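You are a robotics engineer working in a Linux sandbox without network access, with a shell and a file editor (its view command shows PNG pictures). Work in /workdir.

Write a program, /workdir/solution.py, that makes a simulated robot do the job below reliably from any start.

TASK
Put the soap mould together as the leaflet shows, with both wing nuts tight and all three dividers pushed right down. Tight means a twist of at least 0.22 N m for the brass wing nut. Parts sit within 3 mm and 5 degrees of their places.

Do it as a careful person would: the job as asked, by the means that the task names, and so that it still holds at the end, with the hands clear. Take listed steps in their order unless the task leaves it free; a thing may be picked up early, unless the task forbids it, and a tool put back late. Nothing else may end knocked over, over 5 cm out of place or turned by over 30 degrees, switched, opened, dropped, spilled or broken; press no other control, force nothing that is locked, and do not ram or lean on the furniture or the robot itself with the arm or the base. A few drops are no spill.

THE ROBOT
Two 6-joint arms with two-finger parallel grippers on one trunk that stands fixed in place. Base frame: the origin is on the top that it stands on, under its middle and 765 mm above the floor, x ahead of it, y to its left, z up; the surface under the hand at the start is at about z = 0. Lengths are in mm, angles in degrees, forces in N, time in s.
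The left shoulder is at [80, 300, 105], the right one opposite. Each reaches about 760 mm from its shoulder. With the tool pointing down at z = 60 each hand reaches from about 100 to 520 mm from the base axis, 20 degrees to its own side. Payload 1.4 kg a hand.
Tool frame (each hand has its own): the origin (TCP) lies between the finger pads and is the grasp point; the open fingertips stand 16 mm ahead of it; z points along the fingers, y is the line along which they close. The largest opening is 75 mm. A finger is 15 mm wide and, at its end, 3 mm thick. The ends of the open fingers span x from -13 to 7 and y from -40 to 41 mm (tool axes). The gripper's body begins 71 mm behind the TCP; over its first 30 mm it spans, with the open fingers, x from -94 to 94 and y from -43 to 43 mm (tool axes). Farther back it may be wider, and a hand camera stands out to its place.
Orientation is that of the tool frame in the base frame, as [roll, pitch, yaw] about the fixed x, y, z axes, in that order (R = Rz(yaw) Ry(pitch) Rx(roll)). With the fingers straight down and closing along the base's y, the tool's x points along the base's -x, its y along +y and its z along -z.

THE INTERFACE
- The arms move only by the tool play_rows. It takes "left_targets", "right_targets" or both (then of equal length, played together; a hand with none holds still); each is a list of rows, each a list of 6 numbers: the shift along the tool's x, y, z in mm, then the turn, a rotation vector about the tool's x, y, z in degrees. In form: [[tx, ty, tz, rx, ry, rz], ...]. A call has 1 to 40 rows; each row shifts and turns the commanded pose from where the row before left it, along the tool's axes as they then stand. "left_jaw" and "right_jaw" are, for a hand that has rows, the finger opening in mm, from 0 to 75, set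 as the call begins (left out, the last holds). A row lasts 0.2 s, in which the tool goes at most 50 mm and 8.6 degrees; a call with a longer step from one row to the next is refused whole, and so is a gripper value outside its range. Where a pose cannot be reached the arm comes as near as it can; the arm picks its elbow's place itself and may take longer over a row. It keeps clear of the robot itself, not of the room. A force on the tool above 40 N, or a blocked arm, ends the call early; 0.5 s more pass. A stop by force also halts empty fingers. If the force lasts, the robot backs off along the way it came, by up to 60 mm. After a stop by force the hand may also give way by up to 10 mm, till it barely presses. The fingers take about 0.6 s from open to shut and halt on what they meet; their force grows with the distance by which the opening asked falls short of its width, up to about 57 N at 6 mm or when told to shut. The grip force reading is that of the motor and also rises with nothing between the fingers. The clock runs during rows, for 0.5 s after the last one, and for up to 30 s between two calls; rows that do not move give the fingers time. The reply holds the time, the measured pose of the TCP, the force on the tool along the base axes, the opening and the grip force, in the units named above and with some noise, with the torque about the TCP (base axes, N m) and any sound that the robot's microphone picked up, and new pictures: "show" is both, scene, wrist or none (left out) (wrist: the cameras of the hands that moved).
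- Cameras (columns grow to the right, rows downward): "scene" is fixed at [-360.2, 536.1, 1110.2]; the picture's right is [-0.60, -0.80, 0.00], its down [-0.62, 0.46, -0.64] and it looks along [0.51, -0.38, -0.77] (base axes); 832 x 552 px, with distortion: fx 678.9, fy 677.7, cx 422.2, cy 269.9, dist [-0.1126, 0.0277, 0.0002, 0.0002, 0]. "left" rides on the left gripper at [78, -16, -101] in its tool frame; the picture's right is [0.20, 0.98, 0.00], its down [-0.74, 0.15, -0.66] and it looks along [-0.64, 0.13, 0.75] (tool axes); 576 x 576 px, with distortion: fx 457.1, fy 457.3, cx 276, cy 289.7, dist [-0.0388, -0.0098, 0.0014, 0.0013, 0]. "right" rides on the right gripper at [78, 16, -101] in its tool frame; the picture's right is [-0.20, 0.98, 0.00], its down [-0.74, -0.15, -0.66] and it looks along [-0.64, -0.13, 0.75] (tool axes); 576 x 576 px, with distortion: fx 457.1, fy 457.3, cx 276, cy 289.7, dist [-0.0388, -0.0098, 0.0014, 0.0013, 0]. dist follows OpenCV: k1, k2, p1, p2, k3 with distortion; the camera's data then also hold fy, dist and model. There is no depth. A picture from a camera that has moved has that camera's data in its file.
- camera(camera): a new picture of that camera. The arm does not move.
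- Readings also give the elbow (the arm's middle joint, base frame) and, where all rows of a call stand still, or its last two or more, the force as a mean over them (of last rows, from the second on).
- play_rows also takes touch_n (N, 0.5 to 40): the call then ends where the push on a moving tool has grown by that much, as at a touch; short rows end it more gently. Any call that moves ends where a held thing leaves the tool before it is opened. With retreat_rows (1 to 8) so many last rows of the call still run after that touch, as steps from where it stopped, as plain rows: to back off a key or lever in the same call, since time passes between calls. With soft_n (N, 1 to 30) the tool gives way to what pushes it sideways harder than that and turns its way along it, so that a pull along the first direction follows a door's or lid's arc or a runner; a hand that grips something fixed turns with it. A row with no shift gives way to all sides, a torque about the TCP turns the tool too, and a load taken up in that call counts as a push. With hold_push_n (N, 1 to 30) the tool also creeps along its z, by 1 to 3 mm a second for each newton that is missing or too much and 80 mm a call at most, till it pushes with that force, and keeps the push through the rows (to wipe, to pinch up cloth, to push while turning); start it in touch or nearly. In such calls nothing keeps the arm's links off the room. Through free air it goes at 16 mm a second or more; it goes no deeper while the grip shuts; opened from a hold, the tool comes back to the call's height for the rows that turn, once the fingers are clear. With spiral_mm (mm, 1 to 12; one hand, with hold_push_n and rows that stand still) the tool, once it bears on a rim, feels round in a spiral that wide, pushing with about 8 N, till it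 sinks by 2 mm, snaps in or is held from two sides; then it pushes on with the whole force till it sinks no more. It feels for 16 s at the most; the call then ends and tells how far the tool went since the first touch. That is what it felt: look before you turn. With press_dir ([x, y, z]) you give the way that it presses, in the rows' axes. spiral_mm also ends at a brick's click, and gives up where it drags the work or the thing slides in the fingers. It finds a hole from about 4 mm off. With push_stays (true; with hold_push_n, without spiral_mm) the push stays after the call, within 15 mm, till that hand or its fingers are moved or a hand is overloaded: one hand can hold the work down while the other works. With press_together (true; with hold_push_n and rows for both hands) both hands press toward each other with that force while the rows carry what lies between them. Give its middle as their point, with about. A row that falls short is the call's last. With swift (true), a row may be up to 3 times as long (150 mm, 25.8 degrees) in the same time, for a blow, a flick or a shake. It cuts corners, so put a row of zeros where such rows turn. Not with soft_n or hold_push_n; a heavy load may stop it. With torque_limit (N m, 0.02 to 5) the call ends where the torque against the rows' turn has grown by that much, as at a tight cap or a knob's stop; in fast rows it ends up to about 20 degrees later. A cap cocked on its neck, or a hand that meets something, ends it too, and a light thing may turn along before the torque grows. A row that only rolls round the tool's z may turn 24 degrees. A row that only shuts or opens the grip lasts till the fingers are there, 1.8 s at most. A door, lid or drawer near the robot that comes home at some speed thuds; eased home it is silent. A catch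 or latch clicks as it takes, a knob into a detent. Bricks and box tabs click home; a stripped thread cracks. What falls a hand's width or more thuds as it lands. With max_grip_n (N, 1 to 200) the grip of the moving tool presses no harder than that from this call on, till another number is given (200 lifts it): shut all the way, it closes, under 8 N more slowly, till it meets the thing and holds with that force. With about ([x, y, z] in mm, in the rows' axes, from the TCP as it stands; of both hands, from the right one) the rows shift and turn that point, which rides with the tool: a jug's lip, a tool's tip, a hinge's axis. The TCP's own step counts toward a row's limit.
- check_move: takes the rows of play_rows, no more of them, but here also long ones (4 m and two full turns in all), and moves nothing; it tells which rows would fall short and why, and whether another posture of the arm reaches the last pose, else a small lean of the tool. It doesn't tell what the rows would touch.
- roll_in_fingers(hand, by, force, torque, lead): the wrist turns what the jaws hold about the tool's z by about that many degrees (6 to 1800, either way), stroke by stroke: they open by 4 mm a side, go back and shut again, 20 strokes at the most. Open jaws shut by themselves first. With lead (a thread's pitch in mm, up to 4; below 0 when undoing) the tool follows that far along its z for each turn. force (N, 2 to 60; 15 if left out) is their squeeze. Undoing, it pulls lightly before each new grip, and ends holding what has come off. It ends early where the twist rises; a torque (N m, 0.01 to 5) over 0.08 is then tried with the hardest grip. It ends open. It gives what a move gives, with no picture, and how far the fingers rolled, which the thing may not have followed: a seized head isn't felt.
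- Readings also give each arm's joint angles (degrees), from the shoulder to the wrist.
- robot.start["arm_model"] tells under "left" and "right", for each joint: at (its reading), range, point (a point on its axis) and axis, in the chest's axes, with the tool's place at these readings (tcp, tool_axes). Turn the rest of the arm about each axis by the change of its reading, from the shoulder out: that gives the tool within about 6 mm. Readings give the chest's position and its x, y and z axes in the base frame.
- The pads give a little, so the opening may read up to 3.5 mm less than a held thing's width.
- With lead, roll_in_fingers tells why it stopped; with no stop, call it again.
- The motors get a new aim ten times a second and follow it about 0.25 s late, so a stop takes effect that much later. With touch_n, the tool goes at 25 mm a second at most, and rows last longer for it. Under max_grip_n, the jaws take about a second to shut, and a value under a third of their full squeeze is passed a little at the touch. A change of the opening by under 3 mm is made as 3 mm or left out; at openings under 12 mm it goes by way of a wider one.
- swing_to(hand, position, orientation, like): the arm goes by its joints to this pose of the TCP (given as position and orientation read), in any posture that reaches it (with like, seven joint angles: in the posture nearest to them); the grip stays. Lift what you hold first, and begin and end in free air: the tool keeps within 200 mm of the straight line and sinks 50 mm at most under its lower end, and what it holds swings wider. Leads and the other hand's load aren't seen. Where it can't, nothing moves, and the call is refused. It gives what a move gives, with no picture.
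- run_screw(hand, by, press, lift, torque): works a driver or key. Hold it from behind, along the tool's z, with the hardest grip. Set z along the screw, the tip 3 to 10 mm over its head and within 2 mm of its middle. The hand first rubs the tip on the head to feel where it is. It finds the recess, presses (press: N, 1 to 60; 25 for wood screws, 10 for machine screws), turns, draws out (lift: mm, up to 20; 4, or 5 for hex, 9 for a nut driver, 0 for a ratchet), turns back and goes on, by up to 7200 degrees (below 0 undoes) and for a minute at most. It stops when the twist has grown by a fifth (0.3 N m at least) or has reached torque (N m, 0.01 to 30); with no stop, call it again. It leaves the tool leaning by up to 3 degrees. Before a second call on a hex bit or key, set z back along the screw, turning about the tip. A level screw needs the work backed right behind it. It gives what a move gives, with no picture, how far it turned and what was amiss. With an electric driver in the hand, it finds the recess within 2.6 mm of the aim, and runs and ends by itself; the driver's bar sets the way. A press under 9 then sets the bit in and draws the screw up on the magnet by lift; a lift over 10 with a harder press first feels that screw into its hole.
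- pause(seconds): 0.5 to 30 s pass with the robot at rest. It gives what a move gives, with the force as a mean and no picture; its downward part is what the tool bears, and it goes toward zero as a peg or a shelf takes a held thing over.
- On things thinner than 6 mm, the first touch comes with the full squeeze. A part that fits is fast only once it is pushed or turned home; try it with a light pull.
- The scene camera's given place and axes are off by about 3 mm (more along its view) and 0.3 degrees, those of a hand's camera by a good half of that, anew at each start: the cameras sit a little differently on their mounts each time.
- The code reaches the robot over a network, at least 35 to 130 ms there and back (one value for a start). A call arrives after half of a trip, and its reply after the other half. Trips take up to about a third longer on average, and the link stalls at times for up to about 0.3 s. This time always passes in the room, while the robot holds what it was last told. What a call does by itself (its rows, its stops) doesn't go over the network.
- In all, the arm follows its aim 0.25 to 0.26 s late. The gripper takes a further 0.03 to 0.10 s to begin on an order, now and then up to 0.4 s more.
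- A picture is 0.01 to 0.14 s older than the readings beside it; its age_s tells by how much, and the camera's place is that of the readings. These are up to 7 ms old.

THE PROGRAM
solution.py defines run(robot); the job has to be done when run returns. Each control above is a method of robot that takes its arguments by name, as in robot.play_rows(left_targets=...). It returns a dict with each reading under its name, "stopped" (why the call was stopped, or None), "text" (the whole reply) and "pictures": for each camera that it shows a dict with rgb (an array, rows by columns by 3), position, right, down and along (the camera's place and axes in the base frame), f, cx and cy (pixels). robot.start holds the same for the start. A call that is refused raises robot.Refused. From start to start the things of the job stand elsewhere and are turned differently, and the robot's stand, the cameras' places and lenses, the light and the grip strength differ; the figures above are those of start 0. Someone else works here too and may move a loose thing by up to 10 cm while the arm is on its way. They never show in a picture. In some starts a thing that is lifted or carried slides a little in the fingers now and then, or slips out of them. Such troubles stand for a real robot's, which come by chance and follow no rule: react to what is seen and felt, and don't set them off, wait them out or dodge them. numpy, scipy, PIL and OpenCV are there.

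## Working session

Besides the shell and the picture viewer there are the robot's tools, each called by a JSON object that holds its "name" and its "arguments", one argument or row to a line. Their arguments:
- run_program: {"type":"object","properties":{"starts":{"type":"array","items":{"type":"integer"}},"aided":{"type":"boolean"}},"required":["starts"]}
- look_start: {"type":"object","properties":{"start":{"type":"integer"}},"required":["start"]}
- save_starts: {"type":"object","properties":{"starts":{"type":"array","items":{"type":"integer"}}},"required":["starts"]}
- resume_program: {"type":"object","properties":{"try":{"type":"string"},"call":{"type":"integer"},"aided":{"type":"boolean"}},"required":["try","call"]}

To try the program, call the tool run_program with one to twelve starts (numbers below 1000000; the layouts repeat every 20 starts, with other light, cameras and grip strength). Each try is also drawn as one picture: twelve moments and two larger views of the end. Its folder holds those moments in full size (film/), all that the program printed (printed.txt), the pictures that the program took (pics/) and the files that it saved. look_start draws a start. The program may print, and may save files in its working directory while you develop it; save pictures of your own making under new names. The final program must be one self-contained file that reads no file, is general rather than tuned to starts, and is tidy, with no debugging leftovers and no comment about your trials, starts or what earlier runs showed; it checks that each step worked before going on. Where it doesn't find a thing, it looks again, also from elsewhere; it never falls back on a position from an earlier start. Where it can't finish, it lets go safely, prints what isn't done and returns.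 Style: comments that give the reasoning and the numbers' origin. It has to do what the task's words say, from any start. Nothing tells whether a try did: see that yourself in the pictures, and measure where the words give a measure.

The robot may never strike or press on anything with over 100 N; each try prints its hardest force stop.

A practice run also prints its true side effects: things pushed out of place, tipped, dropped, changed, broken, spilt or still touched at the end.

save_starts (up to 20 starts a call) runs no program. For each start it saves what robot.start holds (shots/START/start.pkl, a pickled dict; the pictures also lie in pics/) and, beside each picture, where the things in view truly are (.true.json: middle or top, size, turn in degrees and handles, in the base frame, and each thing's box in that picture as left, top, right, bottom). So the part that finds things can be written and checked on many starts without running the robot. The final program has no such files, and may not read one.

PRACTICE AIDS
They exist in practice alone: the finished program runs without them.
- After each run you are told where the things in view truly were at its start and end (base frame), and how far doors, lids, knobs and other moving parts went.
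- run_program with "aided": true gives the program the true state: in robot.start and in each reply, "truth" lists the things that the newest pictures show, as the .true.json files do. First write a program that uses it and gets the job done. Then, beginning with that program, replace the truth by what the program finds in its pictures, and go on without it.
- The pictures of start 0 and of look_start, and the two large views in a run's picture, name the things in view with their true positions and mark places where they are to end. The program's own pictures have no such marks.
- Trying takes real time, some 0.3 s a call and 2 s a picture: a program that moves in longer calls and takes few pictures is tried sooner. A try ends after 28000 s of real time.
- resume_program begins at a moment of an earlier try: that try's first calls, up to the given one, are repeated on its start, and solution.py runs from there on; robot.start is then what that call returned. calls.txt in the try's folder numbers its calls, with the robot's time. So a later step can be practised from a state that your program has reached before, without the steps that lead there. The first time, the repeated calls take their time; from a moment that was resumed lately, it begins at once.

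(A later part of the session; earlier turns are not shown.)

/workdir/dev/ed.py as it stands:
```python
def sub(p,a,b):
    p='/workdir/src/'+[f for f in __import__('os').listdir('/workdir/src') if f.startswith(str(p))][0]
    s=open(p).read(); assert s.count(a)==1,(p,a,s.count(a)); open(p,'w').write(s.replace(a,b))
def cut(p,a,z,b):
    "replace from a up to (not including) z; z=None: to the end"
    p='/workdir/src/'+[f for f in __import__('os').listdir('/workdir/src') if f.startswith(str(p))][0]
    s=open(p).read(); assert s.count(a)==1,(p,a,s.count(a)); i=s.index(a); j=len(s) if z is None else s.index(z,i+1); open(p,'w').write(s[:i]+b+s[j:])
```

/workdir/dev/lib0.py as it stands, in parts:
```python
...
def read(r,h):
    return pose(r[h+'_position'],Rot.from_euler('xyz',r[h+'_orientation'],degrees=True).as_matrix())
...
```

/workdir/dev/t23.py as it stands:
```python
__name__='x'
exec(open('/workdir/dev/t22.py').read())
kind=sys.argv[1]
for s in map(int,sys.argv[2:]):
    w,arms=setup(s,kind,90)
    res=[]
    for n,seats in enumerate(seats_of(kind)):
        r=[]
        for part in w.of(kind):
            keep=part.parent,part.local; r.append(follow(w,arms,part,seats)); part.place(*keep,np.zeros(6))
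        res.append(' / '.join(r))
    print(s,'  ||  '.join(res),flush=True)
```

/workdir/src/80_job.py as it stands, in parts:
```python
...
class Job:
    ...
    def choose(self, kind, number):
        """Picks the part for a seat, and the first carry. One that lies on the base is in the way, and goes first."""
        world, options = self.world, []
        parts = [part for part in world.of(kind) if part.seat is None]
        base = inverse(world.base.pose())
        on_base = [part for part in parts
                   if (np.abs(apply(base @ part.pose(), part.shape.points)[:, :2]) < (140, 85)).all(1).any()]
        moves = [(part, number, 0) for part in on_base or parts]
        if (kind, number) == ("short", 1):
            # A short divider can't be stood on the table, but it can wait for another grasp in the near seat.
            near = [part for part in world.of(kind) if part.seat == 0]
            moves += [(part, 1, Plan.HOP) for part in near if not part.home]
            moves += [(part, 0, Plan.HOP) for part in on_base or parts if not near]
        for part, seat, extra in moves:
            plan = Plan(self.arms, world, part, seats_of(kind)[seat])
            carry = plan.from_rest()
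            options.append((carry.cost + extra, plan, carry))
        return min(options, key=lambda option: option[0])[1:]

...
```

```bash
cd /workdir && cat dev/t22.py; (OPENBLAS_NUM_THREADS=1 python3 dev/t23.py short 0 1 2 3 4 5 6 7 8 9 > /tmp/a.txt 2>&1 &  OPENBLAS_NUM_THREADS=1 python3 dev/t23.py short 10 11 12 13 14 15 16 17 18 19 > /tmp/b.txt 2>&1; wait); cat /tmp/a.txt /tmp/b.txt
```

```text
exec(open('/workdir/dev/sim0.py').read())
def follow(w,arms,part,seats):
    out='';arm=None
    for hop in range(6):
        t=time.time(); p=Plan(arms,w,part,seats); c=p.from_hand(arm) if arm else p.from_rest()
        if arm: arm.load=None; arm.limb.opening=arm.jaw=75; arm=None
        if not np.isfinite(c.cost): return out+'FAIL(%.0fs)'%(time.time()-t)
        h=c.hold; out+='%s%.0f/w%.0f'%(h.arm.name[0].upper(),c.cost,h.width)+('(%.0fs)'%(time.time()-t) if time.time()-t>8 else '')
        if c.seat is not None: return out+' ok'
        if c.heir:
            arm=c.heir.arm; arm.load=part; arm.limb.opening=c.heir.width-1; arm.jaw=0; part.place(arm.limb.tool,inverse(c.heir.grasp),np.zeros(6)); out+=' => '
        else:
            T=c.place; out+=' [%.0f] '%tilt_of(T)
            if tilt_of(T)<45: T=shift(*T[:2,3],arms[0].terrain(part).under(T[:3,3]))@turn(Z,yaw_of(T))
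            part.place(None,T,np.zeros(6))
    return out+'LOOP'
if __name__=='__main__':
  kind=sys.argv[1]
  for s in map(int,sys.argv[2:]):
    w,arms=setup(s,kind,90); B=w.base.pose(); part=w.of(kind)[0]
    if kind=='nut':
        for part,seats in zip(w.of(kind),seats_of(kind)):
            T=part.pose()
            for n,seats in enumerate(seats_of(kind)): part.place(None,T,np.zeros(6)); print(s,'nut',n,follow(w,arms,part,seats),flush=True)
        continue
    for y in (0,70,-70,135,-135):
        if kind!='side' and abs(y)<100: continue
        for tilt in {'end':(55,-90,180)}.get(kind,(90,-90)):
            lay(w,part,apply(B,np.array([[0,y+(36 if y==0 else 0),0.]]))[0,:2],yaw_of(B)+3,tilt)
            print(s,y,tilt,part.middle().round(),follow(w,arms,part,seats_of(kind)[-1]),flush=True)
0 R2/w4 ok / R2/w4 ok  ||  R4/w4 ok / R4/w4 ok
1 R4/w4 ok / R4/w4 ok  ||  R11/w4 ok / R6/w4 ok
2 R4/w4 ok / R4/w4 ok  ||  R14/w4 ok / R6/w4 ok
3 R4/w4 ok / R3/w4 ok  ||  R6/w4 ok / R4/w4 ok
4 R4/w4 ok / R3/w4 ok  ||  R8/w4 ok / R6/w4 ok
5 R3/w4 ok / R3/w4 ok  ||  R6/w4 ok / R5/w4 ok
6 R5/w4 ok / R4/w4 ok  ||  R9/w4 ok / R6/w4 ok
7 R4/w4 ok / R4/w4 ok  ||  R40/w4 => L20/w4 => R3/w4 ok / R7/w4 ok
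8 R4/w4 ok / R3/w4 ok  ||  R6/w4 ok / R5/w4 ok
9 R8/w4 ok / R6/w4 ok  ||  FAIL(1s) / R35/w4 => L2/w4 ok
10 R5/w4 ok / R4/w4 ok  ||  R7/w4 ok / R5/w4 ok
11 R7/w4 ok / R6/w4 ok  ||  R42/w4 => L22/w4 => R4/w4 ok / R14/w4 ok
12 R6/w4 ok / R4/w4 ok  ||  R38/w4 => L18/w4 => R1/w4 ok / R6/w4 ok
13 R18/w4 ok / R7/w4 ok  ||  FAIL(1s) / R34/w4 => L2/w4 ok
14 R9/w4 ok / R6/w4 ok  ||  FAIL(1s) / FAIL(1s)
15 R8/w4 ok / R6/w4 ok  ||  R47/w4 => L27/w4 => R7/w4 ok / R47/w4 => L27/w4 => R7/w4 ok
16 R5/w4 ok / R4/w4 ok  ||  R42/w4 => L22/w4 => R2/w4 ok / R11/w4 ok
17 R3/w4 ok / R3/w4 ok  ||  R5/w4 ok / R4/w4 ok
18 R7/w4 ok / R5/w4 ok  ||  R43/w4 => L23/w4 => R6/w4 ok / R43/w4 => L23/w4 => R6/w4 ok
19 R6/w4 ok / R5/w4 ok  ||  R42/w4 => L22/w4 => R4/w4 ok / R14/w4 ok
```

```bash
cd /workdir && python3 - <<'E'
exec(open('dev/ed.py').read())
sub(80,"for part in near if not part.home]","for part in near]")
E
(OPENBLAS_NUM_THREADS=1 python3 dev/fake.py 13 > /tmp/a.txt 2>&1 & OPENBLAS_NUM_THREADS=1 python3 dev/fake.py 14 > /tmp/b.txt 2>&1; wait); cat /tmp/a.txt /tmp/b.txt; ls runs/026_start11/*.pkl runs/026_start18/*.pkl | tr '\n' ' '; cat dev/build.py; cat dev/hooks.py
```

```text
267 tight 0.02 (np.float64(119.99999999999986), np.float64(0.5)) [256. 128.   0.   0.   0.  91.]
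347 tight 0.02 (np.float64(174.9999999999998), np.float64(0.7604166666666714)) [256. 128.   0.   0.   0.  91.]
The mould is together.
13 calls 496 open []  Lsi12 Lsi12 Ren30 Ren30 Len30 Rnu45 Rnu45 Lnu18 Llo4 Rsh4 Lsh4 Rsh4 27s
260 tight 0.02 (np.float64(-125.00000000000009), np.float64(0.5520833333333286)) [289. 106.   0.   0.   0.  86.]
325 tight 0.02 (np.float64(-179.99999999999997), np.float64(0.7777777777777715)) [289. 106.   0.   0.   0.  86.]
The mould is together.
14 calls 474 open []  Lsi12 Lsi12 Ren30 Ren30 Len30 Rnu45 Lnu45 Llo4 Rsh4 Lsh4 Rsh4 17s
runs/026_start11/replies.pkl runs/026_start11/start.pkl runs/026_start11/state_1055_long_stuck.pkl runs/026_start11/state_1071_hover.pkl runs/026_start11/state_1136_long_stuck.pkl runs/026_start11/state_1151_hover.pkl runs/026_start11/state_1212_long_stuck.pkl runs/026_start11/state_1222_hover.pkl runs/026_start11/state_122_side.pkl runs/026_start11/state_1285_long_stuck.pkl runs/026_start11/state_1295_hover.pkl runs/026_start11/state_1358_long_stuck.pkl runs/026_start11/state_1368_hover.pkl runs/026_start11/state_1432_long_stuck.pkl runs/026_start11/state_1442_hover.pkl runs/026_start11/state_144_hover.pkl runs/026_start11/state_1506_long_stuck.pkl runs/026_start11/state_1516_hover.pkl runs/026_start11/state_157_end.pkl runs/026_start11/state_1588_long_stuck.pkl runs/026_start11/state_1598_hover.pkl runs/026_start11/state_1665_long_stuck.pkl runs/026_start11/state_1675_hover.pkl runs/026_start11/state_1749_long_stuck.pkl runs/026_start11/state_1759_hover.pkl runs/026_start11/state_1823_long_stuck.pkl runs/026_start11/state_1834_hover.pkl runs/026_start11/state_1897_long_stuck.pkl runs/026_start11/state_1908_hover.pkl runs/026_start11/state_1973_long_stuck.pkl runs/026_start11/state_197_end.pkl runs/026_start11/state_1983_hover.pkl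 runs/026_start11/state_2049_long_stuck.pkl runs/026_start11/state_2059_hover.pkl runs/026_start11/state_2126_long_stuck.pkl runs/026_start11/state_2136_hover.pkl runs/026_start11/state_219_hover.pkl runs/026_start11/state_2201_long_stuck.pkl runs/026_start11/state_2211_hover.pkl runs/026_start11/state_2275_long_stuck.pkl runs/026_start11/state_2286_hover.pkl runs/026_start11/state_232_end.pkl runs/026_start11/state_2357_long_stuck.pkl runs/026_start11/state_2367_hover.pkl runs/026_start11/state_2434_long_stuck.pkl runs/026_start11/state_24_survey.pkl runs/026_start11/state_256_hover.pkl runs/026_start11/state_266_nut.pkl runs/026_start11/state_328_nut_stuck.pkl runs/026_start11/state_341_nut_stuck.pkl runs/026_start11/state_353_nut_stuck.pkl runs/026_start11/state_365_nut_stuck.pkl runs/026_start11/state_378_nut_stuck.pkl runs/026_start11/state_394_nut.pkl runs/026_start11/state_428_nut.pkl runs/026_start11/state_439_hover.pkl runs/026_start11/state_449_nut.pkl runs/026_start11/state_518_nut.pkl runs/026_start11/state_541_hover.pkl runs/026_start11/state_590_long_stuck.pkl runs/026_start11/state_607_hover.pkl runs/026_start11/state_63_hover.pkl runs/026_start11/state_675_long_stuck.pkl runs/026_start11/state_693_hover.pkl runs/026_start11/state_73_side.pkl runs/026_start11/state_744_long_stuck.pkl runs/026_start11/state_755_hover.pkl runs/026_start11/state_829_long_stuck.pkl runs/026_start11/state_845_hover.pkl runs/026_start11/state_896_long_stuck.pkl runs/026_start11/state_912_hover.pkl runs/026_start11/state_963_long_stuck.pkl runs/026_start11/state_981_hover.pkl runs/026_start11/state_99_hover.pkl runs/026_start18/replies.pkl runs/026_start18/start.pkl runs/026_start18/state_1003_hover.pkl runs/026_start18/state_1058_long_stuck.pkl runs/026_start18/state_1076_hover.pkl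 runs/026_start18/state_1130_long_stuck.pkl runs/026_start18/state_1149_hover.pkl runs/026_start18/state_114_side.pkl runs/026_start18/state_1210_long_stuck.pkl runs/026_start18/state_1227_hover.pkl runs/026_start18/state_1301_long_stuck.pkl runs/026_start18/state_1312_hover.pkl runs/026_start18/state_1379_long_stuck.pkl runs/026_start18/state_1386_long_stuck.pkl runs/026_start18/state_139_hover.pkl runs/026_start18/state_152_end.pkl runs/026_start18/state_181_end.pkl runs/026_start18/state_205_hover.pkl runs/026_start18/state_218_end.pkl runs/026_start18/state_24_survey.pkl runs/026_start18/state_255_nut.pkl runs/026_start18/state_264_hover.pkl runs/026_start18/state_274_nut.pkl runs/026_start18/state_340_nut.pkl runs/026_start18/state_369_nut.pkl runs/026_start18/state_379_hover.pkl runs/026_start18/state_391_nut.pkl runs/026_start18/state_452_nut.pkl runs/026_start18/state_474_hover.pkl runs/026_start18/state_526_long_stuck.pkl runs/026_start18/state_544_hover.pkl runs/026_start18/state_605_long_stuck.pkl runs/026_start18/state_622_hover.pkl runs/026_start18/state_65_hover.pkl runs/026_start18/state_675_long_stuck.pkl runs/026_start18/state_693_hover.pkl runs/026_start18/state_744_long_stuck.pkl runs/026_start18/state_756_hover.pkl runs/026_start18/state_75_side.pkl runs/026_start18/state_812_long_stuck.pkl runs/026_start18/state_824_hover.pkl runs/026_start18/state_877_long_stuck.pkl runs/026_start18/state_900_long.pkl runs/026_start18/state_918_long.pkl runs/026_start18/state_934_hover.pkl runs/026_start18/state_97_hover.pkl runs/026_start18/state_985_long_stuck.pkl # build.py final | dev [state.pkl] [experiment.py]
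import sys,glob,base64,re
src=''.join(open(f).read() for f in sorted(glob.glob('/workdir/src/*.py')))
if sys.argv[1]=='final':
    src=''.join(l for l in src.splitlines(True) if not l.rstrip().endswith('# dev'))
else:
    state=[a for a in sys.argv[2:] if a.endswith('.pkl')]
    src+='\nRESUME = %r\n'%(base64.b64encode(open(state[0],'rb').read()).decode() if state else '')+open('/workdir/dev/hooks.py').read()
    for a in sys.argv[2:]:
        if a.endswith('.py'): src+='\n'+open(a).read()
compile(src,'solution.py','exec')
open('/workdir/solution.py','w').write(src);print(len(src.splitlines()),'lines')

# ---- development hooks (not part of the final program) ----
import pickle, io, base64, zlib, time, traceback, os
np.set_printoptions(precision=2, suppress=True, linewidth=200)
COUNT_CHECKS = True
_D = dict(calls=0, t=0.0, log=[], replies=[], n=0, truth=None, dir='.', t0=time.time())
def dev(*a):
    def f(x):
        if isinstance(x, (float, np.floating)): return '%.2f' % x
        if isinstance(x, tuple): return '(' + ' '.join(map(f, x)) + ')'
        if isinstance(x, np.ndarray) and x.ndim == 1: return '[' + ' '.join('%.1f' % v for v in x) + ']'
        return str(x)
    with open(_D['dir'] + '/log.txt', 'a') as o: o.write('%d %.0fs ' % (_D['calls'], _D['t']) + ' '.join(map(f, a)) + '\n')
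class _Spy:
    def __init__(self, robot): self.r = robot; self.start = robot.start; self.Refused = robot.Refused
    def __getattr__(self, name):
        def call(**kw):
            r = getattr(self.r, name)(**kw)
            if name == 'check_move' and not COUNT_CHECKS: return r
            _D['calls'] += 1; _D['t'] = r.get('time_s', _D['t'])
            if r.get('truth'): _watch(r); _D['truth'] = r['truth']
            s = dict(r); s['pictures'] = {k: {a: b for a, b in p.items() if a != 'rgb'} for k, p in (r.get('pictures') or {}).items()}
            _D['replies'].append((_D['calls'], name, kw, s))
            if r.get('stopped'): dev('STOPPED', r['stopped'])
            if name == 'play_rows':
                for k in r:
                    if not k.startswith(('left', 'right', 'chest', 'stopped', 'text', 'time_s', 'truth', 'pictures')): dev('KEY', k, r[k])
            return r
        return call
class _P(pickle.Pickler):
    def persistent_id(self, o):
        if isinstance(o, _Spy): return ('robot',)
        if isinstance(o, type) and globals().get(o.__name__) is o and o is not Rotation: return ('class', o.__name__)
        if isinstance(o, Shape):
            for k, v in SHAPES.items():
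                if v is o: return ('shape', k)
        if isinstance(o, np.ndarray) and o.size > 200000: return ('big', o.shape, str(o.dtype))
class _U(pickle.Unpickler):
    robot = None
    def persistent_load(self, p):
        if p[0] == 'robot': return self.robot
        if p[0] == 'class': return globals()[p[1]]
        if p[0] == 'shape': return SHAPES[p[1]]
        return np.zeros(p[1], p[2])
def _load(data, robot):
    u = _U(io.BytesIO(zlib.decompress(data))); u.robot = robot; return u.load()
def checkpoint(job, label, **extra):
    b = io.BytesIO(); _P(b).dump((job, _D['calls'], extra))
    open(_D['dir'] + '/state_%d_%s.pkl' % (_D['calls'], label.replace(' ', '_')), 'wb').write(zlib.compress(b.getvalue()))
    dev('CHECKPOINT', label, 'real %.0fs' % (time.time() - _D['t0']))
def _overlay(w, view):
    im = view.rgb[..., ::-1].copy()
    c = Contour(view, view.camera.pose(), w.known(), w.known()); a = agreement(*view.match(c.pixels, c.bins), 1.5)
    for u, k in zip(c.pixels, a): cv2.circle(im, tuple(map(int, np.round(u * 16))), 11, (255, 0, 255) if k < .4 else (0, 255, 0), -1, cv2.LINE_AA, 4)
    return im
_see = World.see
def _see_logged(self, view, watch=(), **kw):
    name = [n for n, l in self.limbs.items() if l.camera is view.camera] or ['scene']
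    T0 = view.camera.pose()
    v = _see(self, view, watch, **kw)
    dev('    see', name[0], '%.1f/%.2f' % apart(T0, view.camera.pose()), ' '.join('%s%s:%.0f/%.2f' % ('*' * (b in watch), b.kind[:2], *x) for b, x in v.items() if x[0] > 8 or b in watch))
    cv2.imwrite(_D['dir'] + '/o%04d_%s.jpg' % (_D['calls'], name[0]), _overlay(self, view), [1, 85])
    return v
World.see = _see_logged
def run(robot):
    spy = _Spy(robot)
    try:
        if RESUME:
            job, _D['calls'], extra = _load(base64.b64decode(RESUME), spy)
            _D['first'] = _D['calls']
            for a in job.arms: a.__dict__.setdefault('barred', np.zeros((0, 6)))
            job.__dict__.setdefault('misses', collections.Counter()); job.__dict__.setdefault('presses', collections.Counter())
            for b in job.world.bodies: b.__dict__.setdefault('home', b.seat is not None)
        else:
            s = dict(robot.start); pickle.dump(s, open(_D['dir'] + '/start.pkl', 'wb'))
            job, extra = Job(spy), {}
        if 'experiment' in globals(): experiment(job, **extra)
        else: job.run()
    except Exception:
        dev(traceback.format_exc()); print(traceback.format_exc()[-120:])
    finally:
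        pickle.dump(_D['replies'], open(_D['dir'] + '/replies.pkl', 'wb'))
        dev('END real %.0fs' % (time.time() - _D['t0']))
def _true(name):
    return [x for x in _D['truth'] or [] if x['name'].endswith(name)]
def _watch(r):
    old = _D['truth'] or []
    for x in r['truth']:
        same = [o for o in old if o['name'] == x['name']]
        if not same or len(same) < sum(o['name'] == x['name'] for o in r['truth']): continue
        o = min(same, key=lambda o: norm(np.subtract(o['centre'], x['centre'])))
        hand = min(norm(np.subtract(x['centre'], r.get(h + '_position', (0, 0, 999)))) for h in ('left', 'right'))
        if norm(np.subtract(o['centre'], x['centre'])) > 4 and hand > 65: dev('MOVED', x['name'], o['centre'], o['yaw'], '->', x['centre'], x['yaw'], x['tilt'])
```

```bash
cd /workdir && python3 dev/build.py dev runs/026_start18/state_452_nut.pkl
```

```text
2734 lines
```

{"name": "resume_program", "arguments": {
  "try": "026_start18",
  "call": 452,
  "aided": true
}}

```text
start 18: the program ran to its end; ended at 1455 s after 670 calls; force stops 1, the hardest at 41 N; side effects: none; picture: runs/027_start18/film.png
truly, at the start (base frame, mm): soap mould base middle [305.0, 80.0, 46.0], turned -97.0 degrees; soap mould side middle [375.0, 424.0, 38.0], turned -7.0 degrees; soap mould end middle [349.0, -145.0, 36.0], turned -97.0 degrees; short soap divider middle [233.0, -272.0, 42.0], turned -7.0 degrees; soap mould side middle [367.0, 355.0, 38.0], turned -7.0 degrees; soap mould end middle [340.0, -215.0, 36.0], turned -97.0 degrees; short soap divider middle [357.0, -287.0, 42.0], turned -7.0 degrees; long soap divider middle [359.0, 285.0, 42.0], turned -7.0 degrees; brass wing nut middle [160.0, -108.0, 9.0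], turned -96.0 degrees; brass wing nut middle [233.0, -166.0, 17.0], turned 101.0 degrees; left soap mould parts board middle [367.0, 355.0, 12.0], turned -97.0 degrees; right soap mould parts board middle [302.0, -202.0, 12.0], turned -97.0 degrees; soap mould leaflet middle [573.0, 48.0, 133.0], turned -96.0 degrees
truly, at the end (base frame, mm): soap mould base middle [287.0, 73.0, 46.0], turned -91.0 degrees; soap mould side middle [338.0, 72.0, 46.0], turned -91.0 degrees; soap mould end middle [285.0, -40.0, 48.0], turned -91.0 degrees; short soap divider middle [233.0, -272.0, 42.0], turned -7.0 degrees; soap mould side middle [236.0, 74.0, 46.0], turned -91.0 degrees; soap mould end middle [289.0, 185.0, 48.0], turned 89.0 degrees; short soap divider middle [289.0, 104.0, 54.0], turned -1.0 degrees; long soap divider middle [288.0, 73.0, 55.0], turned -91.0 degrees; brass wing nut middle [285.0, -49.0, 87.0], turned -2.0 degrees; brass wing nut middle [289.0, 195.0, 87.0], turned -175.0 degrees; left soap mould parts board middle [367.0, 355.0, 12.0], turned -97.0 degrees; right soap mould parts board middle [302.0, -202.0, 12.0], turned -97.0 degrees; soap mould leaflet middle [573.0, 48.0, 133.0], turned -96.0 degrees
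Giving up: the short can't be fitted.
Not done: short 2, short 1.
```

```bash
cd /workdir && grep -v "  see \|CHECKPOINT" runs/027_start18/log.txt | cut -c1-190 | head -150
```

```text
452 0s carry long left 0.11 True [-2.8 0.0 64.8 0.0 175.0 0.0] [301.6 77.2 20.0 0.2 0.2 -96.8]
461 705s gripped [-0.4 -0.1 -1.0 -0.1 0.1 -0.2] 3.10 tilt 4.99 sink 0.26 1.91
463 707s held 0.02 True False [-2.5 0.0 66.0 -0.4 176.0 0.4] [301.6 77.2 20.0 0.2 0.2 -96.8]
474 717s hover [-3.0 -1.8 70.6 0.1 0.4 -0.2] in hand [2.8 -0.2 65.6 0.0 -175.4 -0.2]
475 719s    move 62.00 [-0.5 -0.2 61.5 -0.0 0.3 -0.1] [2.0 -2.7 2.0] [0.0 0.0 0.0 0.0 0.0 0.0]
476 720s    move 58.50 [-0.5 -0.5 58.5 -0.1 0.2 -0.1] [3.0 -4.3 2.0] [0.4 0.1 0.0 0.0 -0.2 0.1]
477 721s    move 55.50 [-0.9 -0.3 54.3 -0.1 0.3 -0.1] [4.0 -4.7 1.2] [0.7 0.4 0.0 0.1 -0.4 0.2]
478 722s    move 47.00 [0.4 -0.1 46.1 -0.1 -0.1 -0.1] [2.6 -2.6 1.1] [1.2 0.5 0.0 0.1 -0.5 0.2]
479 724s    move 32.14 [0.0 -0.4 30.7 -0.2 -0.1 -0.0] [3.4 -3.7 1.8] [1.2 0.5 0.0 0.1 -0.5 0.2]
480 725s    move 16.75 [0.4 0.3 15.7 0.1 -0.2 0.0] [0.4 -0.3 1.5] [1.2 0.5 0.0 0.1 -0.5 0.2]
481 727s    move 6 [0.1 0.3 10.1 0.5 -0.3 0.0] [0.8 -2.8 12.0] [1.2 0.5 0.0 0.1 -0.5 0.2]
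481 727s    press 95.49 [0.8 -2.8 12.0] 7.00
482 728s    press 92.89 [-1.7 -2.3 23.6] 4.47
483 729s    press 89.66 [-1.3 -2.1 26.9] 3.37
484 730s    press 87.68 [-2.6 -2.8 28.2] 2.93
485 731s    pressed 86.40 [-2.3 -3.3 35.5]
491 736s seated [0.7 0.6 7.6 1.6 -0.5 0.2] 0
491 736s press long left 0.78 [-0.7 -0.3 27.6 0.8 -0.0 180.0]
503 748s    press 116.64 [2.2 -2.2 2.5] 7.00
504 749s    press 111.41 [1.0 -2.0 3.9] 7.00
505 750s    press 106.66 [-0.7 -2.6 9.4] 7.00
506 751s    press 103.62 [-4.8 -1.6 16.7] 6.77
507 752s    press 99.41 [-9.0 -0.6 24.2] 4.27
508 753s    press 97.43 [-11.1 0.3 30.4] 2.20
509 755s STOPPED stopped in row 3 (left hand): the force on the tool passed its limit at 41 N (the readings are from after the stop); the commanded pose is now the measured one
509 755s KEY stops so far 1, the hardest at 41 N
509 755s    pressed 103.44 [-6.4 0.0 15.7]
510 755s KEY stops so far 1, the hardest at 41 N
511 757s KEY stops so far 1, the hardest at 41 N
514 759s KEY stops so far 1, the hardest at 41 N
515 759s measured long 0 True [-0.7 0.1 20.0 0.0 0.0 180.0]
515 759s carry short right 14.54 True [15.7 0.0 63.6 0.0 140.0 0.0] [305.7 107.8 20.0 0.2 -0.0 -6.4]
517 763s KEY stops so far 1, the hardest at 41 N
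519 765s KEY stops so far 1, the hardest at 41 N
521 766s KEY stops so far 1, the hardest at 41 N
522 767s KEY stops so far 1, the hardest at 41 N
522 767s gripped [0.1 0.2 0.0 0.0 0.2 -0.0] 2.90 tilt 40.12 sink 0.21 1.54
523 769s KEY stops so far 1, the hardest at 41 N
524 769s held 5.20 True False [15.2 0.1 62.6 0.2 139.8 0.2] [305.7 107.8 20.0 0.2 -0.0 -6.4]
527 774s KEY stops so far 1, the hardest at 41 N
531 779s KEY stops so far 1, the hardest at 41 N
535 784s KEY stops so far 1, the hardest at 41 N
536 784s hover [-2.0 1.2 80.3 0.2 -0.0 0.2] in hand [52.2 -0.2 37.0 -0.2 -140.2 -0.2]
537 785s KEY stops so far 1, the hardest at 41 N
537 785s    move 63.00 [-0.2 -1.1 60.6 -0.2 0.1 -0.0] [2.0 8.3 3.1] [0.0 0.0 0.0 0.0 0.0 0.0]
538 787s KEY stops so far 1, the hardest at 41 N
538 787s    move 56.50 [-0.3 -1.2 56.8 -0.3 0.1 -0.1] [1.8 6.8 3.4] [0.2 0.9 0.0 0.2 -0.1 0.0]
539 788s KEY stops so far 1, the hardest at 41 N
539 788s    move 48.00 [1.5 -0.9 53.8 0.1 -0.4 0.0] [0.9 4.4 10.5] [0.3 1.5 0.0 0.3 -0.1 0.1]
540 790s KEY stops so far 1, the hardest at 41 N
540 790s    move 62.84 [1.2 -0.7 63.5 -0.4 -0.3 0.0] [-4.0 -10.6 -4.9] [-0.3 1.9 0.0 0.3 0.1 0.1]
541 790s KEY stops so far 1, the hardest at 41 N
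541 790s    move 60.84 [1.2 -0.7 62.3 -0.4 -0.3 0.1] [-0.1 1.6 1.2] [-0.3 1.9 0.0 0.3 0.1 0.1]
542 791s KEY stops so far 1, the hardest at 41 N
542 791s    move 57.34 [0.8 -0.6 58.2 -0.5 -0.2 -0.2] [1.6 2.9 1.2] [-1.2 2.4 0.0 0.6 0.3 0.0]
543 792s KEY stops so far 1, the hardest at 41 N
543 792s    move 54.34 [1.3 -1.0 55.0 0.1 -0.2 -0.1] [2.5 6.6 5.4] [-1.7 2.8 0.0 0.9 0.4 0.1]
544 793s KEY stops so far 1, the hardest at 41 N
544 793s    move 45.84 [1.1 -0.2 52.6 0.6 -0.6 0.1] [0.2 1.1 10.2] [-2.3 3.3 0.0 0.9 0.6 0.2]
545 795s KEY stops so far 1, the hardest at 41 N
545 795s    move 61.55 [-0.4 -0.2 62.5 -0.1 -0.0 0.2] [-1.3 -7.6 -3.6] [-2.8 3.4 0.0 0.6 0.8 0.1]
546 796s KEY stops so far 1, the hardest at 41 N
546 796s    move 59.55 [0.0 -0.6 62.0 -0.1 -0.0 0.1] [0.7 0.2 0.9] [-2.8 3.4 0.0 0.6 0.8 0.1]
547 797s KEY stops so far 1, the hardest at 41 N
547 797s    move 56.05 [-0.2 -0.7 56.2 -0.3 0.2 -0.1] [2.5 6.0 2.0] [-2.8 3.9 0.0 0.7 0.8 0.0]
548 798s KEY stops so far 1, the hardest at 41 N
548 798s    move 53.05 [0.3 -0.8 53.2 -0.4 0.2 -0.1] [2.2 6.4 4.1] [-2.7 4.0 0.0 0.9 0.7 0.1]
549 799s KEY stops so far 1, the hardest at 41 N
549 799s    move 44.55 [0.4 -0.7 51.1 0.2 -0.1 -0.0] [1.2 3.2 11.0] [-2.8 4.0 0.0 1.0 0.6 0.1]
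550 801s KEY stops so far 1, the hardest at 41 N
550 801s    move 60.05 [-0.3 -0.5 60.8 -0.1 0.2 -0.1] [-2.9 -8.9 -4.5] [-3.4 3.8 0.0 0.9 0.7 0.1]
553 802s KEY stops so far 1, the hardest at 41 N
553 802s    move 58.05 [-1.9 -0.5 56.4 -0.2 0.6 -0.1] [2.9 9.1 2.9] [-3.4 3.8 0.0 0.9 0.7 0.1]
554 804s KEY stops so far 1, the hardest at 41 N
554 804s    move 51.55 [-1.6 -0.7 52.4 0.0 0.4 0.1] [1.5 6.8 4.8] [-1.9 4.0 0.0 1.0 0.2 0.1]
555 805s KEY stops so far 1, the hardest at 41 N
555 805s    move 43.05 [0.8 -0.5 48.4 0.2 -0.4 0.0] [1.3 2.5 10.0] [-1.1 4.0 0.0 1.0 -0.0 0.1]
556 806s KEY stops so far 1, the hardest at 41 N
556 806s    move 57.45 [1.4 -0.4 58.0 -0.2 -0.4 -0.2] [-1.8 -7.5 -3.1] [-1.1 3.8 0.0 0.9 0.1 0.1]
557 807s KEY stops so far 1, the hardest at 41 N
557 807s    move 55.45 [1.2 -0.5 57.8 -0.2 -0.3 -0.1] [1.1 1.5 1.5] [-1.1 3.8 0.0 0.9 0.1 0.1]
558 808s KEY stops so far 1, the hardest at 41 N
558 808s    move 51.95 [0.5 -0.6 52.0 -0.3 -0.3 -0.2] [2.6 4.2 1.8] [-2.1 4.0 0.0 1.0 0.4 0.2]
559 809s KEY stops so far 1, the hardest at 41 N
559 809s    move 48.95 [0.3 -0.6 49.5 -0.4 -0.1 -0.1] [2.4 7.7 5.0] [-2.4 4.0 0.0 1.0 0.6 0.3]
560 810s KEY stops so far 1, the hardest at 41 N
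560 810s    move 40.45 [1.6 -0.8 47.1 0.4 -0.6 -0.1] [1.3 4.3 10.6] [-2.5 4.0 0.0 1.0 0.6 0.3]
561 812s KEY stops so far 1, the hardest at 41 N
561 812s    move 56.08 [0.2 -0.5 57.6 -0.2 -0.1 -0.1] [-0.6 -0.8 -0.6] [-3.0 3.9 0.0 0.9 0.8 0.3]
562 813s KEY stops so far 1, the hardest at 41 N
562 813s    move 54.08 [-0.3 -0.6 55.2 -0.2 0.0 0.1] [0.7 4.6 2.6] [-3.0 3.9 0.0 0.9 0.8 0.3]
563 814s KEY stops so far 1, the hardest at 41 N
563 814s    move 50.58 [-0.4 -0.4 50.0 -0.3 0.1 0.1] [3.1 7.7 2.2] [-2.8 4.0 0.0 1.0 0.8 0.3]
564 815s KEY stops so far 1, the hardest at 41 N
564 815s    move 39.08 [0.5 -1.0 46.1 0.4 -0.3 0.0] [0.8 3.0 11.6] [-2.5 4.0 0.0 1.0 0.8 0.2]
565 817s KEY stops so far 1, the hardest at 41 N
565 817s    move 55.10 [0.5 -1.0 56.9 0.1 0.0 0.1] [-2.5 -7.3 -3.8] [-2.5 3.6 0.0 0.8 0.9 0.2]
568 818s KEY stops so far 1, the hardest at 41 N
568 818s    move 53.10 [-1.6 -0.8 53.1 -0.1 0.7 0.2] [-2.8 -8.9 -4.7] [-2.5 3.6 0.0 0.8 0.9 0.2]
569 819s KEY stops so far 1, the hardest at 41 N
569 819s    move 49.60 [-1.4 -0.8 48.4 -0.3 0.2 -0.1] [2.5 6.5 3.3] [-1.2 4.0 0.0 0.9 0.3 0.1]
570 821s KEY stops so far 1, the hardest at 41 N
570 821s    move 38.10 [1.5 -1.3 44.6 0.3 -0.4 -0.2] [0.9 3.5 10.0] [-0.3 4.0 0.0 1.0 0.2 0.1]
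571 822s KEY stops so far 1, the hardest at 41 N
571 822s    move 53.61 [1.0 -0.7 53.6 -0.4 -0.2 0.1] [-1.6 -6.2 -2.8] [-0.6 5.1 0.0 0.9 0.4 0.2]
572 824s KEY stops so far 1, the hardest at 41 N
572 824s    move 48.11 [1.2 -0.7 48.2 -0.6 -0.2 -0.0] [2.3 4.6 2.0] [-0.6 5.1 0.0 0.9 0.4 0.2]
573 824s KEY stops so far 1, the hardest at 41 N
573 824s    move 45.11 [0.9 -0.8 45.5 -0.3 -0.3 -0.0] [3.1 6.1 4.8] [-1.4 4.0 0.0 1.0 0.5 0.2]
574 826s KEY stops so far 1, the hardest at 41 N
574 826s    move 36.61 [2.5 -1.1 43.2 0.2 -0.7 0.1] [0.8 3.1 10.8] [-1.8 4.0 0.0 1.0 0.7 0.2]
575 827s KEY stops so far 1, the hardest at 41 N
575 827s    move 52.20 [0.3 -1.3 52.7 -0.3 0.2 0.3] [-2.4 -7.6 -3.1] [-2.4 4.5 0.0 0.9 1.0 0.2]
576 828s KEY stops so far 1, the hardest at 41 N
576 828s    move 50.20 [-0.0 -1.2 51.3 -0.3 0.2 0.4] [1.4 5.3 2.6] [-2.4 4.5 0.0 0.9 1.0 0.2]
577 829s KEY stops so far 1, the hardest at 41 N
577 829s    move 46.70 [-0.5 -1.3 45.9 -0.3 0.3 0.1] [1.5 7.1 1.6] [-2.4 4.0 0.0 1.0 0.8 -0.1]
578 831s KEY stops so far 1, the hardest at 41 N
578 831s    move 35.20 [-0.2 -0.8 41.5 0.1 -0.0 -0.0] [-3.9 -8.9 5.6] [-2.1 4.0 0.0 1.0 0.6 -0.1]
579 832s KEY stops so far 1, the hardest at 41 N
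579 832s    move 50.46 [-0.1 -0.8 50.9 -0.3 0.1 -0.1] [-0.4 -3.4 -2.3] [-2.0 4.6 0.0 1.0 0.6 -0.1]
582 834s KEY stops so far 1, the hardest at 41 N
582 834s    move 48.46 [-0.8 -1.7 46.9 -0.6 0.6 0.0] [3.5 7.0 2.8] [-2.0 4.6 0.0 1.0 0.6 -0.1]
583 835s KEY stops so far 1, the hardest at 41 N
583 835s    move 41.96 [-1.2 -1.8 43.7 -0.3 0.3 -0.0] [1.7 6.1 5.3] [-1.4 4.0 0.0 1.0 0.1 -0.1]
584 836s KEY stops so far 1, the hardest at 41 N
584 836s    move 33.46 [1.5 -2.0 40.2 -0.1 -0.5 -0.2] [0.7 4.1 11.1] [-0.8 4.0 0.0 1.0 -0.0 -0.1]
585 838s KEY stops so far 1, the hardest at 41 N
585 838s    move 49.16 [1.4 -1.6 47.7 -0.3 -0.5 -0.3] [-0.3 -1.5 -2.3] [-0.9 3.8 0.0 1.0 0.2 -0.0]
586 839s KEY stops so far 1, the hardest at 41 N
586 839s    move 43.66 [0.6 -1.7 44.1 -0.3 -0.4 -0.2] [2.8 7.7 3.1] [-0.9 3.8 0.0 1.0 0.2 -0.0]
587 840s KEY stops so far 1, the hardest at 41 N
587 840s    move 40.66 [0.5 -1.8 41.2 -0.4 -0.4 -0.2] [-0.9 -1.3 0.0] [-1.2 4.0 0.0 1.0 0.4 0.1]
588 841s KEY stops so far 1, the hardest at 41 N
588 841s    move 32.16 [1.7 -1.8 39.2 0.2 -0.7 -0.1] [2.1 4.8 11.4] [-1.4 4.0 0.0 1.0 0.6 0.2]
589 843s KEY stops so far 1, the hardest at 41 N
589 843s    move 48.18 [-0.4 -1.9 49.3 -0.4 0.1 -0.0] [-2.6 -8.5 -3.4] [-2.2 3.7 0.0 0.9 0.9 0.2]
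590 844s KEY stops so far 1, the hardest at 41 N
590 844s    move 46.18 [-0.3 -1.9 48.4 -0.3 0.2 -0.0] [0.6 2.0 1.0] [-2.2 3.7 0.0 0.9 0.9 0.2]
591 845s KEY stops so far 1, the hardest at 41 N
591 845s    move 42.68 [-0.0 -2.0 43.8 -0.5 0.3 -0.1] [1.7 3.6 1.2] [-2.0 4.0 0.0 1.0 0.7 0.2]
592 846s KEY stops so far 1, the hardest at 41 N
592 846s    move 39.68 [-1.0 -1.9 40.7 -0.5 0.3 -0.1] [1.2 3.0 1.8] [-2.0 4.0 0.0 1.0 0.5 0.3]
593 847s KEY stops so far 1, the hardest at 41 N
593 847s    move 31.18 [1.1 -1.7 37.0 -0.1 -0.6 0.2] [-1.5 -4.4 6.3] [-1.5 4.0 0.0 1.0 0.4 0.3]
594 849s KEY stops so far 1, the hardest at 41 N
594 849s    move 46.01 [0.5 -1.6 46.1 -0.6 -0.1 0.1] [1.8 7.5 2.1] [-1.3 4.6 0.0 1.0 0.6 0.2]
597 851s KEY stops so far 1, the hardest at 41 N
597 851s    move 40.51 [-1.1 -2.2 39.3 -1.0 0.3 0.2] [3.6 8.7 3.1] [-1.3 4.6 0.0 1.0 0.6 0.2]
598 852s KEY stops so far 1, the hardest at 41 N
```

```bash
cd /workdir && sed -i "s/'time_s', 'truth', 'pictures'))/'time_s', 'truth', 'pictures', 'stops so'))/" dev/hooks.py; grep -v "KEY\|CHECKPOINT" runs/027_start18/log.txt | cut -c1-170 | awk '$1>=598' | head -70; cat dev/calls.py
```

```text
598 852s    move 29.01 [1.4 -2.5 35.2 -0.3 -0.4 0.0] [0.5 2.6 9.6] [-0.6 4.0 0.0 1.0 0.4 0.1]
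598 852s TROUBLE the short doesn't go in
601 856s held 3.71 True False [17.3 -0.1 62.9 1.6 137.0 1.6] [305.7 108.6 20.0 0.1 -0.0 -6.4]
605 857s     see right 0.3/0.08 si:16/0.85 lo:10/0.65 *sh:28/0.52
609 858s     see left 0.1/0.07 ba:54/0.49 ri:29/0.71 si:38/0.75 si:28/0.64 en:38/0.63 en:54/0.58 lo:34/0.71 sh:16/0.90 *sh:40/0.26 nu:46/0.60 nu:17/0.56
609 858s hover [-5.0 -0.4 78.5 -0.3 5.3 -0.2] in hand [59.3 -1.7 29.1 -1.7 -131.3 -1.4]
610 860s    move 63.00 [-1.5 -0.1 62.4 -0.1 0.3 0.3] [2.2 9.1 2.9] [0.0 0.0 0.0 0.0 0.0 0.0]
611 861s    move 59.50 [0.5 0.4 61.4 0.2 0.2 -0.0] [0.6 4.0 2.7] [1.2 0.1 0.0 0.1 -0.2 -0.2]
612 862s    move 56.50 [3.4 1.1 60.5 0.4 -0.8 -0.4] [2.3 6.6 5.8] [0.9 -0.1 0.0 -0.0 -0.3 -0.2]
613 863s    move 48.00 [6.9 1.7 58.6 0.7 -2.3 -0.5] [0.4 4.8 11.3] [-0.8 -0.7 0.0 -0.2 0.1 0.0]
614 865s    move 67.59 [-2.5 -0.0 69.9 -0.1 0.4 0.2] [-1.4 -7.2 -2.8] [-3.6 -1.4 0.0 -0.5 1.0 0.2]
615 866s    move 65.59 [-3.1 -1.1 67.8 -0.4 0.5 0.2] [1.2 2.2 1.6] [-3.6 -1.4 0.0 -0.5 1.0 0.2]
616 867s    move 62.09 [-1.4 -1.1 65.3 -0.3 0.5 0.0] [0.0 3.5 2.4] [-1.1 -0.5 0.0 -0.2 0.6 0.1]
617 868s    move 59.09 [0.6 0.9 61.6 -0.1 -0.0 -0.1] [1.8 5.4 4.6] [-0.2 0.2 0.0 0.0 0.3 0.1]
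618 869s    move 50.59 [5.7 2.3 59.5 1.1 -1.7 -0.3] [0.3 4.8 9.8] [-0.5 -0.3 0.0 0.1 0.3 0.1]
619 871s    move 68.48 [-1.3 0.2 71.3 0.2 0.2 0.3] [-1.2 -7.3 -2.4] [-2.8 -1.2 0.0 -0.3 1.0 0.3]
620 872s    move 66.48 [-2.2 -1.0 68.6 -0.2 0.6 0.2] [-2.0 -8.0 -3.2] [-2.8 -1.2 0.0 -0.3 1.0 0.3]
621 873s    move 62.98 [-2.3 -0.6 63.2 -0.2 0.6 0.3] [1.5 8.8 1.9] [-1.0 -0.4 0.0 -0.2 0.5 0.1]
622 874s    move 59.98 [-1.5 0.7 61.8 -0.1 0.5 0.1] [0.7 3.1 2.8] [0.3 0.0 0.0 -0.0 0.1 -0.1]
623 875s    move 51.48 [5.4 1.9 59.5 0.7 -1.6 -0.3] [0.7 3.1 8.0] [1.1 -0.3 0.0 -0.0 -0.1 -0.1]
624 876s    move 68.52 [-0.1 0.1 71.0 -0.0 0.1 0.0] [-0.7 -6.2 -2.8] [-1.4 -1.2 0.0 -0.3 0.5 -0.0]
625 876s     see right 0.2/0.05 si:13/0.86 *sh:28/0.52
626 876s     see left 0.1/0.04 ba:54/0.50 ri:29/0.68 si:38/0.75 si:26/0.63 en:37/0.61 en:54/0.61 lo:24/0.68 sh:16/0.90 *sh:40/0.13 nu:46/0.60 nu:14/0.59
627 878s    move 66.52 [-2.2 -1.0 66.4 -0.6 0.8 0.3] [-0.6 -6.1 -2.9] [-1.4 -1.2 0.0 -0.3 0.5 -0.0]
628 879s    move 63.02 [-1.7 -0.1 63.3 -0.2 0.6 -0.0] [2.5 8.0 2.8] [0.3 -0.5 0.0 0.2 -0.1 -0.3]
629 880s    move 60.02 [-0.1 -1.3 59.6 -0.2 -0.1 0.1] [-0.9 -3.7 -3.0] [1.3 -0.4 0.0 0.3 -0.5 -0.2]
630 881s    move 51.52 [-0.0 -1.6 51.3 -0.3 -0.1 0.1] [-1.0 -0.5 -1.0] [1.4 0.3 0.0 0.4 -0.4 -0.3]
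631 882s    move 41.00 [0.3 -2.1 41.4 -0.3 -0.2 0.1] [1.2 7.3 3.8] [1.4 0.3 0.0 0.4 -0.4 -0.3]
632 883s    move 37.50 [-0.1 -1.7 40.6 -0.3 -0.3 0.0] [1.7 4.8 6.8] [1.2 2.0 0.0 0.6 -0.2 -0.4]
633 884s    move 34.50 [0.7 -1.6 40.4 -0.3 -0.4 -0.1] [-0.8 -2.0 4.9] [1.2 3.0 0.0 0.8 0.0 -0.4]
634 886s    move 26.00 [4.9 -1.6 34.8 -0.2 -1.3 -0.1] [0.1 2.6 10.1] [0.9 3.8 0.0 1.0 0.2 -0.4]
635 887s    move 43.79 [-0.6 -1.6 45.9 -0.4 0.4 -0.2] [-1.0 -7.4 -2.8] [-0.5 3.7 0.0 1.0 0.8 -0.3]
636 888s    move 41.79 [-0.2 -2.0 44.5 -0.4 0.4 -0.3] [-0.1 1.0 1.8] [-0.5 3.7 0.0 1.0 0.8 -0.3]
637 889s    move 38.29 [-0.6 -1.9 41.3 -0.6 0.4 -0.1] [-1.1 -1.0 1.2] [-0.4 4.0 0.0 1.0 0.5 -0.1]
638 890s    move 35.29 [-1.1 -1.7 36.3 -0.6 0.4 0.0] [1.9 6.0 3.4] [-0.0 4.0 0.0 1.0 0.2 -0.1]
639 891s    move 26.79 [2.6 -1.7 34.0 -0.3 -0.6 0.0] [0.3 3.0 9.9] [0.5 4.0 0.0 1.0 0.1 -0.1]
640 893s    move 43.03 [1.1 -1.3 44.5 -0.6 -0.2 0.1] [-1.4 -7.5 -1.9] [0.0 4.9 0.0 1.0 0.3 -0.1]
641 894s    move 41.03 [1.0 -1.5 43.8 -0.8 -0.1 0.1] [-0.3 -1.2 1.6] [0.0 4.9 0.0 1.0 0.3 -0.1]
642 894s    move 37.53 [0.6 -1.3 37.6 -0.7 -0.1 0.1] [-0.2 -0.8 0.1] [-0.8 4.0 0.0 1.0 0.4 -0.2]
643 896s    move 34.53 [0.1 -1.5 35.3 -0.6 -0.1 0.1] [2.4 5.9 3.2] [-1.1 4.0 0.0 1.0 0.5 -0.2]
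644 897s    move 26.03 [1.6 -1.3 33.5 -0.2 -0.5 -0.0] [0.8 3.4 10.5] [-1.2 4.0 0.0 1.0 0.5 -0.3]
645 898s    move 42.46 [-0.6 -1.1 43.4 -0.7 -0.0 0.1] [-2.1 -8.6 -3.0] [-2.0 4.2 0.0 1.0 0.8 -0.3]
646 898s     see right 0.6/0.07 si:23/0.82 en:10/0.72 lo:26/0.70 *sh:26/0.49
647 898s     see left 0.0/0.01 ba:54/0.48 ri:29/0.69 si:38/0.73 si:23/0.63 en:33/0.55 en:54/0.61 lo:15/0.60 sh:16/0.90 *sh:29/0.24 nu:46/0.61 nu:14/0.53
648 900s    move 40.46 [-1.8 -2.2 40.9 -0.7 0.9 0.1] [0.6 3.5 2.5] [-2.0 4.2 0.0 1.0 0.8 -0.3]
649 901s    move 36.96 [-1.5 -2.1 36.5 -0.8 0.6 -0.0] [1.2 5.6 2.4] [-0.5 4.0 0.0 1.0 0.0 -0.4]
650 902s    move 33.96 [-0.1 -2.1 35.2 -0.8 -0.4 0.1] [0.2 -5.0 -0.3] [0.4 4.0 0.0 1.0 -0.3 -0.4]
651 903s    move 25.46 [4.0 -2.3 32.7 -0.5 -1.4 0.1] [0.1 2.0 10.0] [0.4 4.0 0.0 1.0 -0.1 -0.4]
652 905s    move 41.74 [-0.0 -2.2 42.4 -0.8 -0.1 -0.1] [-1.3 -7.1 -2.8] [-1.6 3.5 0.0 1.0 0.5 -0.4]
653 906s    move 39.74 [-0.3 -2.3 41.6 -0.8 -0.1 -0.1] [0.0 0.8 1.5] [-1.6 3.5 0.0 1.0 0.5 -0.4]
654 907s    move 36.24 [-0.6 -2.0 37.6 -0.9 -0.0 -0.1] [-1.4 -6.6 -1.6] [-1.3 4.0 0.0 1.0 0.5 -0.3]
655 908s    move 33.24 [0.2 -2.6 34.3 -0.9 -0.0 -0.1] [1.6 6.4 4.9] [-1.0 4.0 0.0 1.0 0.6 -0.2]
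656 909s    move 24.74 [2.4 -2.6 31.5 -0.5 -0.7 -0.0] [-1.8 -4.2 7.0] [-1.0 4.0 0.0 1.0 0.6 -0.2]
657 911s    move 40.50 [-0.1 -2.5 40.1 -0.6 0.3 0.1] [-1.3 -3.6 -1.5] [-2.2 3.0 0.0 1.0 0.8 -0.2]
658 912s    move 35.00 [-0.9 -2.3 35.6 -0.6 0.4 0.2] [1.0 4.3 2.2] [-2.2 3.0 0.0 1.0 0.8 -0.2]
659 913s    move 32.00 [-0.9 -2.4 33.1 -0.7 0.4 0.1] [-1.1 -6.0 -2.4] [-1.7 4.0 0.0 1.0 0.6 -0.3]
660 914s    move 23.50 [1.9 -2.0 30.9 -0.6 -0.6 0.0] [-1.0 -6.6 4.2] [-1.2 4.0 0.0 1.0 0.4 -0.4]
661 916s    move 39.93 [-0.1 -1.7 39.8 -0.9 0.1 -0.1] [-1.0 -6.6 -1.9] [-1.5 4.2 0.0 1.0 0.7 -0.4]
662 916s     see right 0.2/0.04 si:23/0.81 en:10/0.76 lo:27/0.71 *sh:26/0.41
663 916s     see left 0.3/0.04 ba:54/0.48 ri:29/0.70 si:38/0.73 si:22/0.62 en:33/0.56 en:55/0.58 lo:14/0.60 sh:15/0.90 *sh:24/0.11 nu:46/0.62 nu:15/0.51
664 918s    move 34.43 [-2.0 -3.1 33.5 -1.1 0.9 0.1] [2.2 6.2 2.5] [-1.5 4.2 0.0 1.0 0.7 -0.4]
665 919s    move 22.93 [4.3 -3.0 29.8 -0.8 -1.2 -0.3] [0.3 -4.5 5.9] [-0.3 4.0 0.0 1.0 0.1 -0.4]
666 921s    move 38.81 [-0.6 -3.2 39.6 -1.2 0.1 -0.0] [-1.1 -7.4 -2.1] [-1.3 3.9 0.0 1.0 0.6 -0.3]
667 922s    move 36.81 [-0.6 -3.2 38.6 -1.2 0.1 0.0] [0.0 -2.1 1.7] [-1.3 3.9 0.0 1.0 0.6 -0.3]
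668 923s    move 33.31 [-0.2 -3.5 33.8 -1.3 0.2 -0.0] [-0.1 3.2 1.2] [-0.9 4.0 0.0 1.0 0.6 -0.3]
669 924s    move 30.31 [-0.2 -3.6 32.4 -1.4 0.2 -0.0] [-0.8 -1.1 1.9] [-0.7 4.0 0.0 1.0 0.5 -0.3]
670 925s    move 21.81 [2.9 -3.1 29.6 -0.9 -0.9 0.0] [0.4 3.3 11.1] [-0.6 4.0 0.0 1.0 0.4 -0.2]
671 927s    move 38.61 [-1.0 -3.0 40.0 -1.0 -0.0 0.1] [-0.4 -6.3 -2.8] [-2.4 3.9 0.0 1.0 0.7 -0.3]
672 927s    move 36.61 [-0.9 -3.1 39.3 -1.0 -0.0 0.2] [1.4 -1.9 1.1] [-2.4 3.9 0.0 1.0 0.7 -0.3]
673 928s    move 33.11 [-1.0 -3.3 35.1 -1.1 0.1 0.1] [1.3 -1.0 2.5] [-1.7 4.0 0.0 1.0 0.8 -0.4]
# calls.py run from to [truthname]
import sys,pickle,numpy as np
R=pickle.load(open(f'/workdir/runs/{sys.argv[1]}/replies.pkl','rb'))
for n,nm,k,r in R:
    if int(sys.argv[2])<=n<=int(sys.argv[3]):
        tr=[(t['centre'],t['yaw'],t['tilt']) for t in r.get('truth') or [] if any(t['name'].endswith(a) for a in sys.argv[4:])]
        if nm=='play_rows':
            h=list(k)[0].split('_')[0]
            print(n,h[0],len(list(k.values())[0]),{a:b for a,b in k.items() if 'targets' not in a},r['time_s'],r[h+'_position'],np.delete(r[h+'_joint angles'],2).round(0),r[h+'_opening'],r[h+'_force'],r[h+'_wrist_torque'][2],(r['stopped'] or '')[:70],tr)
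        elif nm=='check_move': print(n,nm,r['text'][:150])
        else: print(n,nm,k,tr)
```

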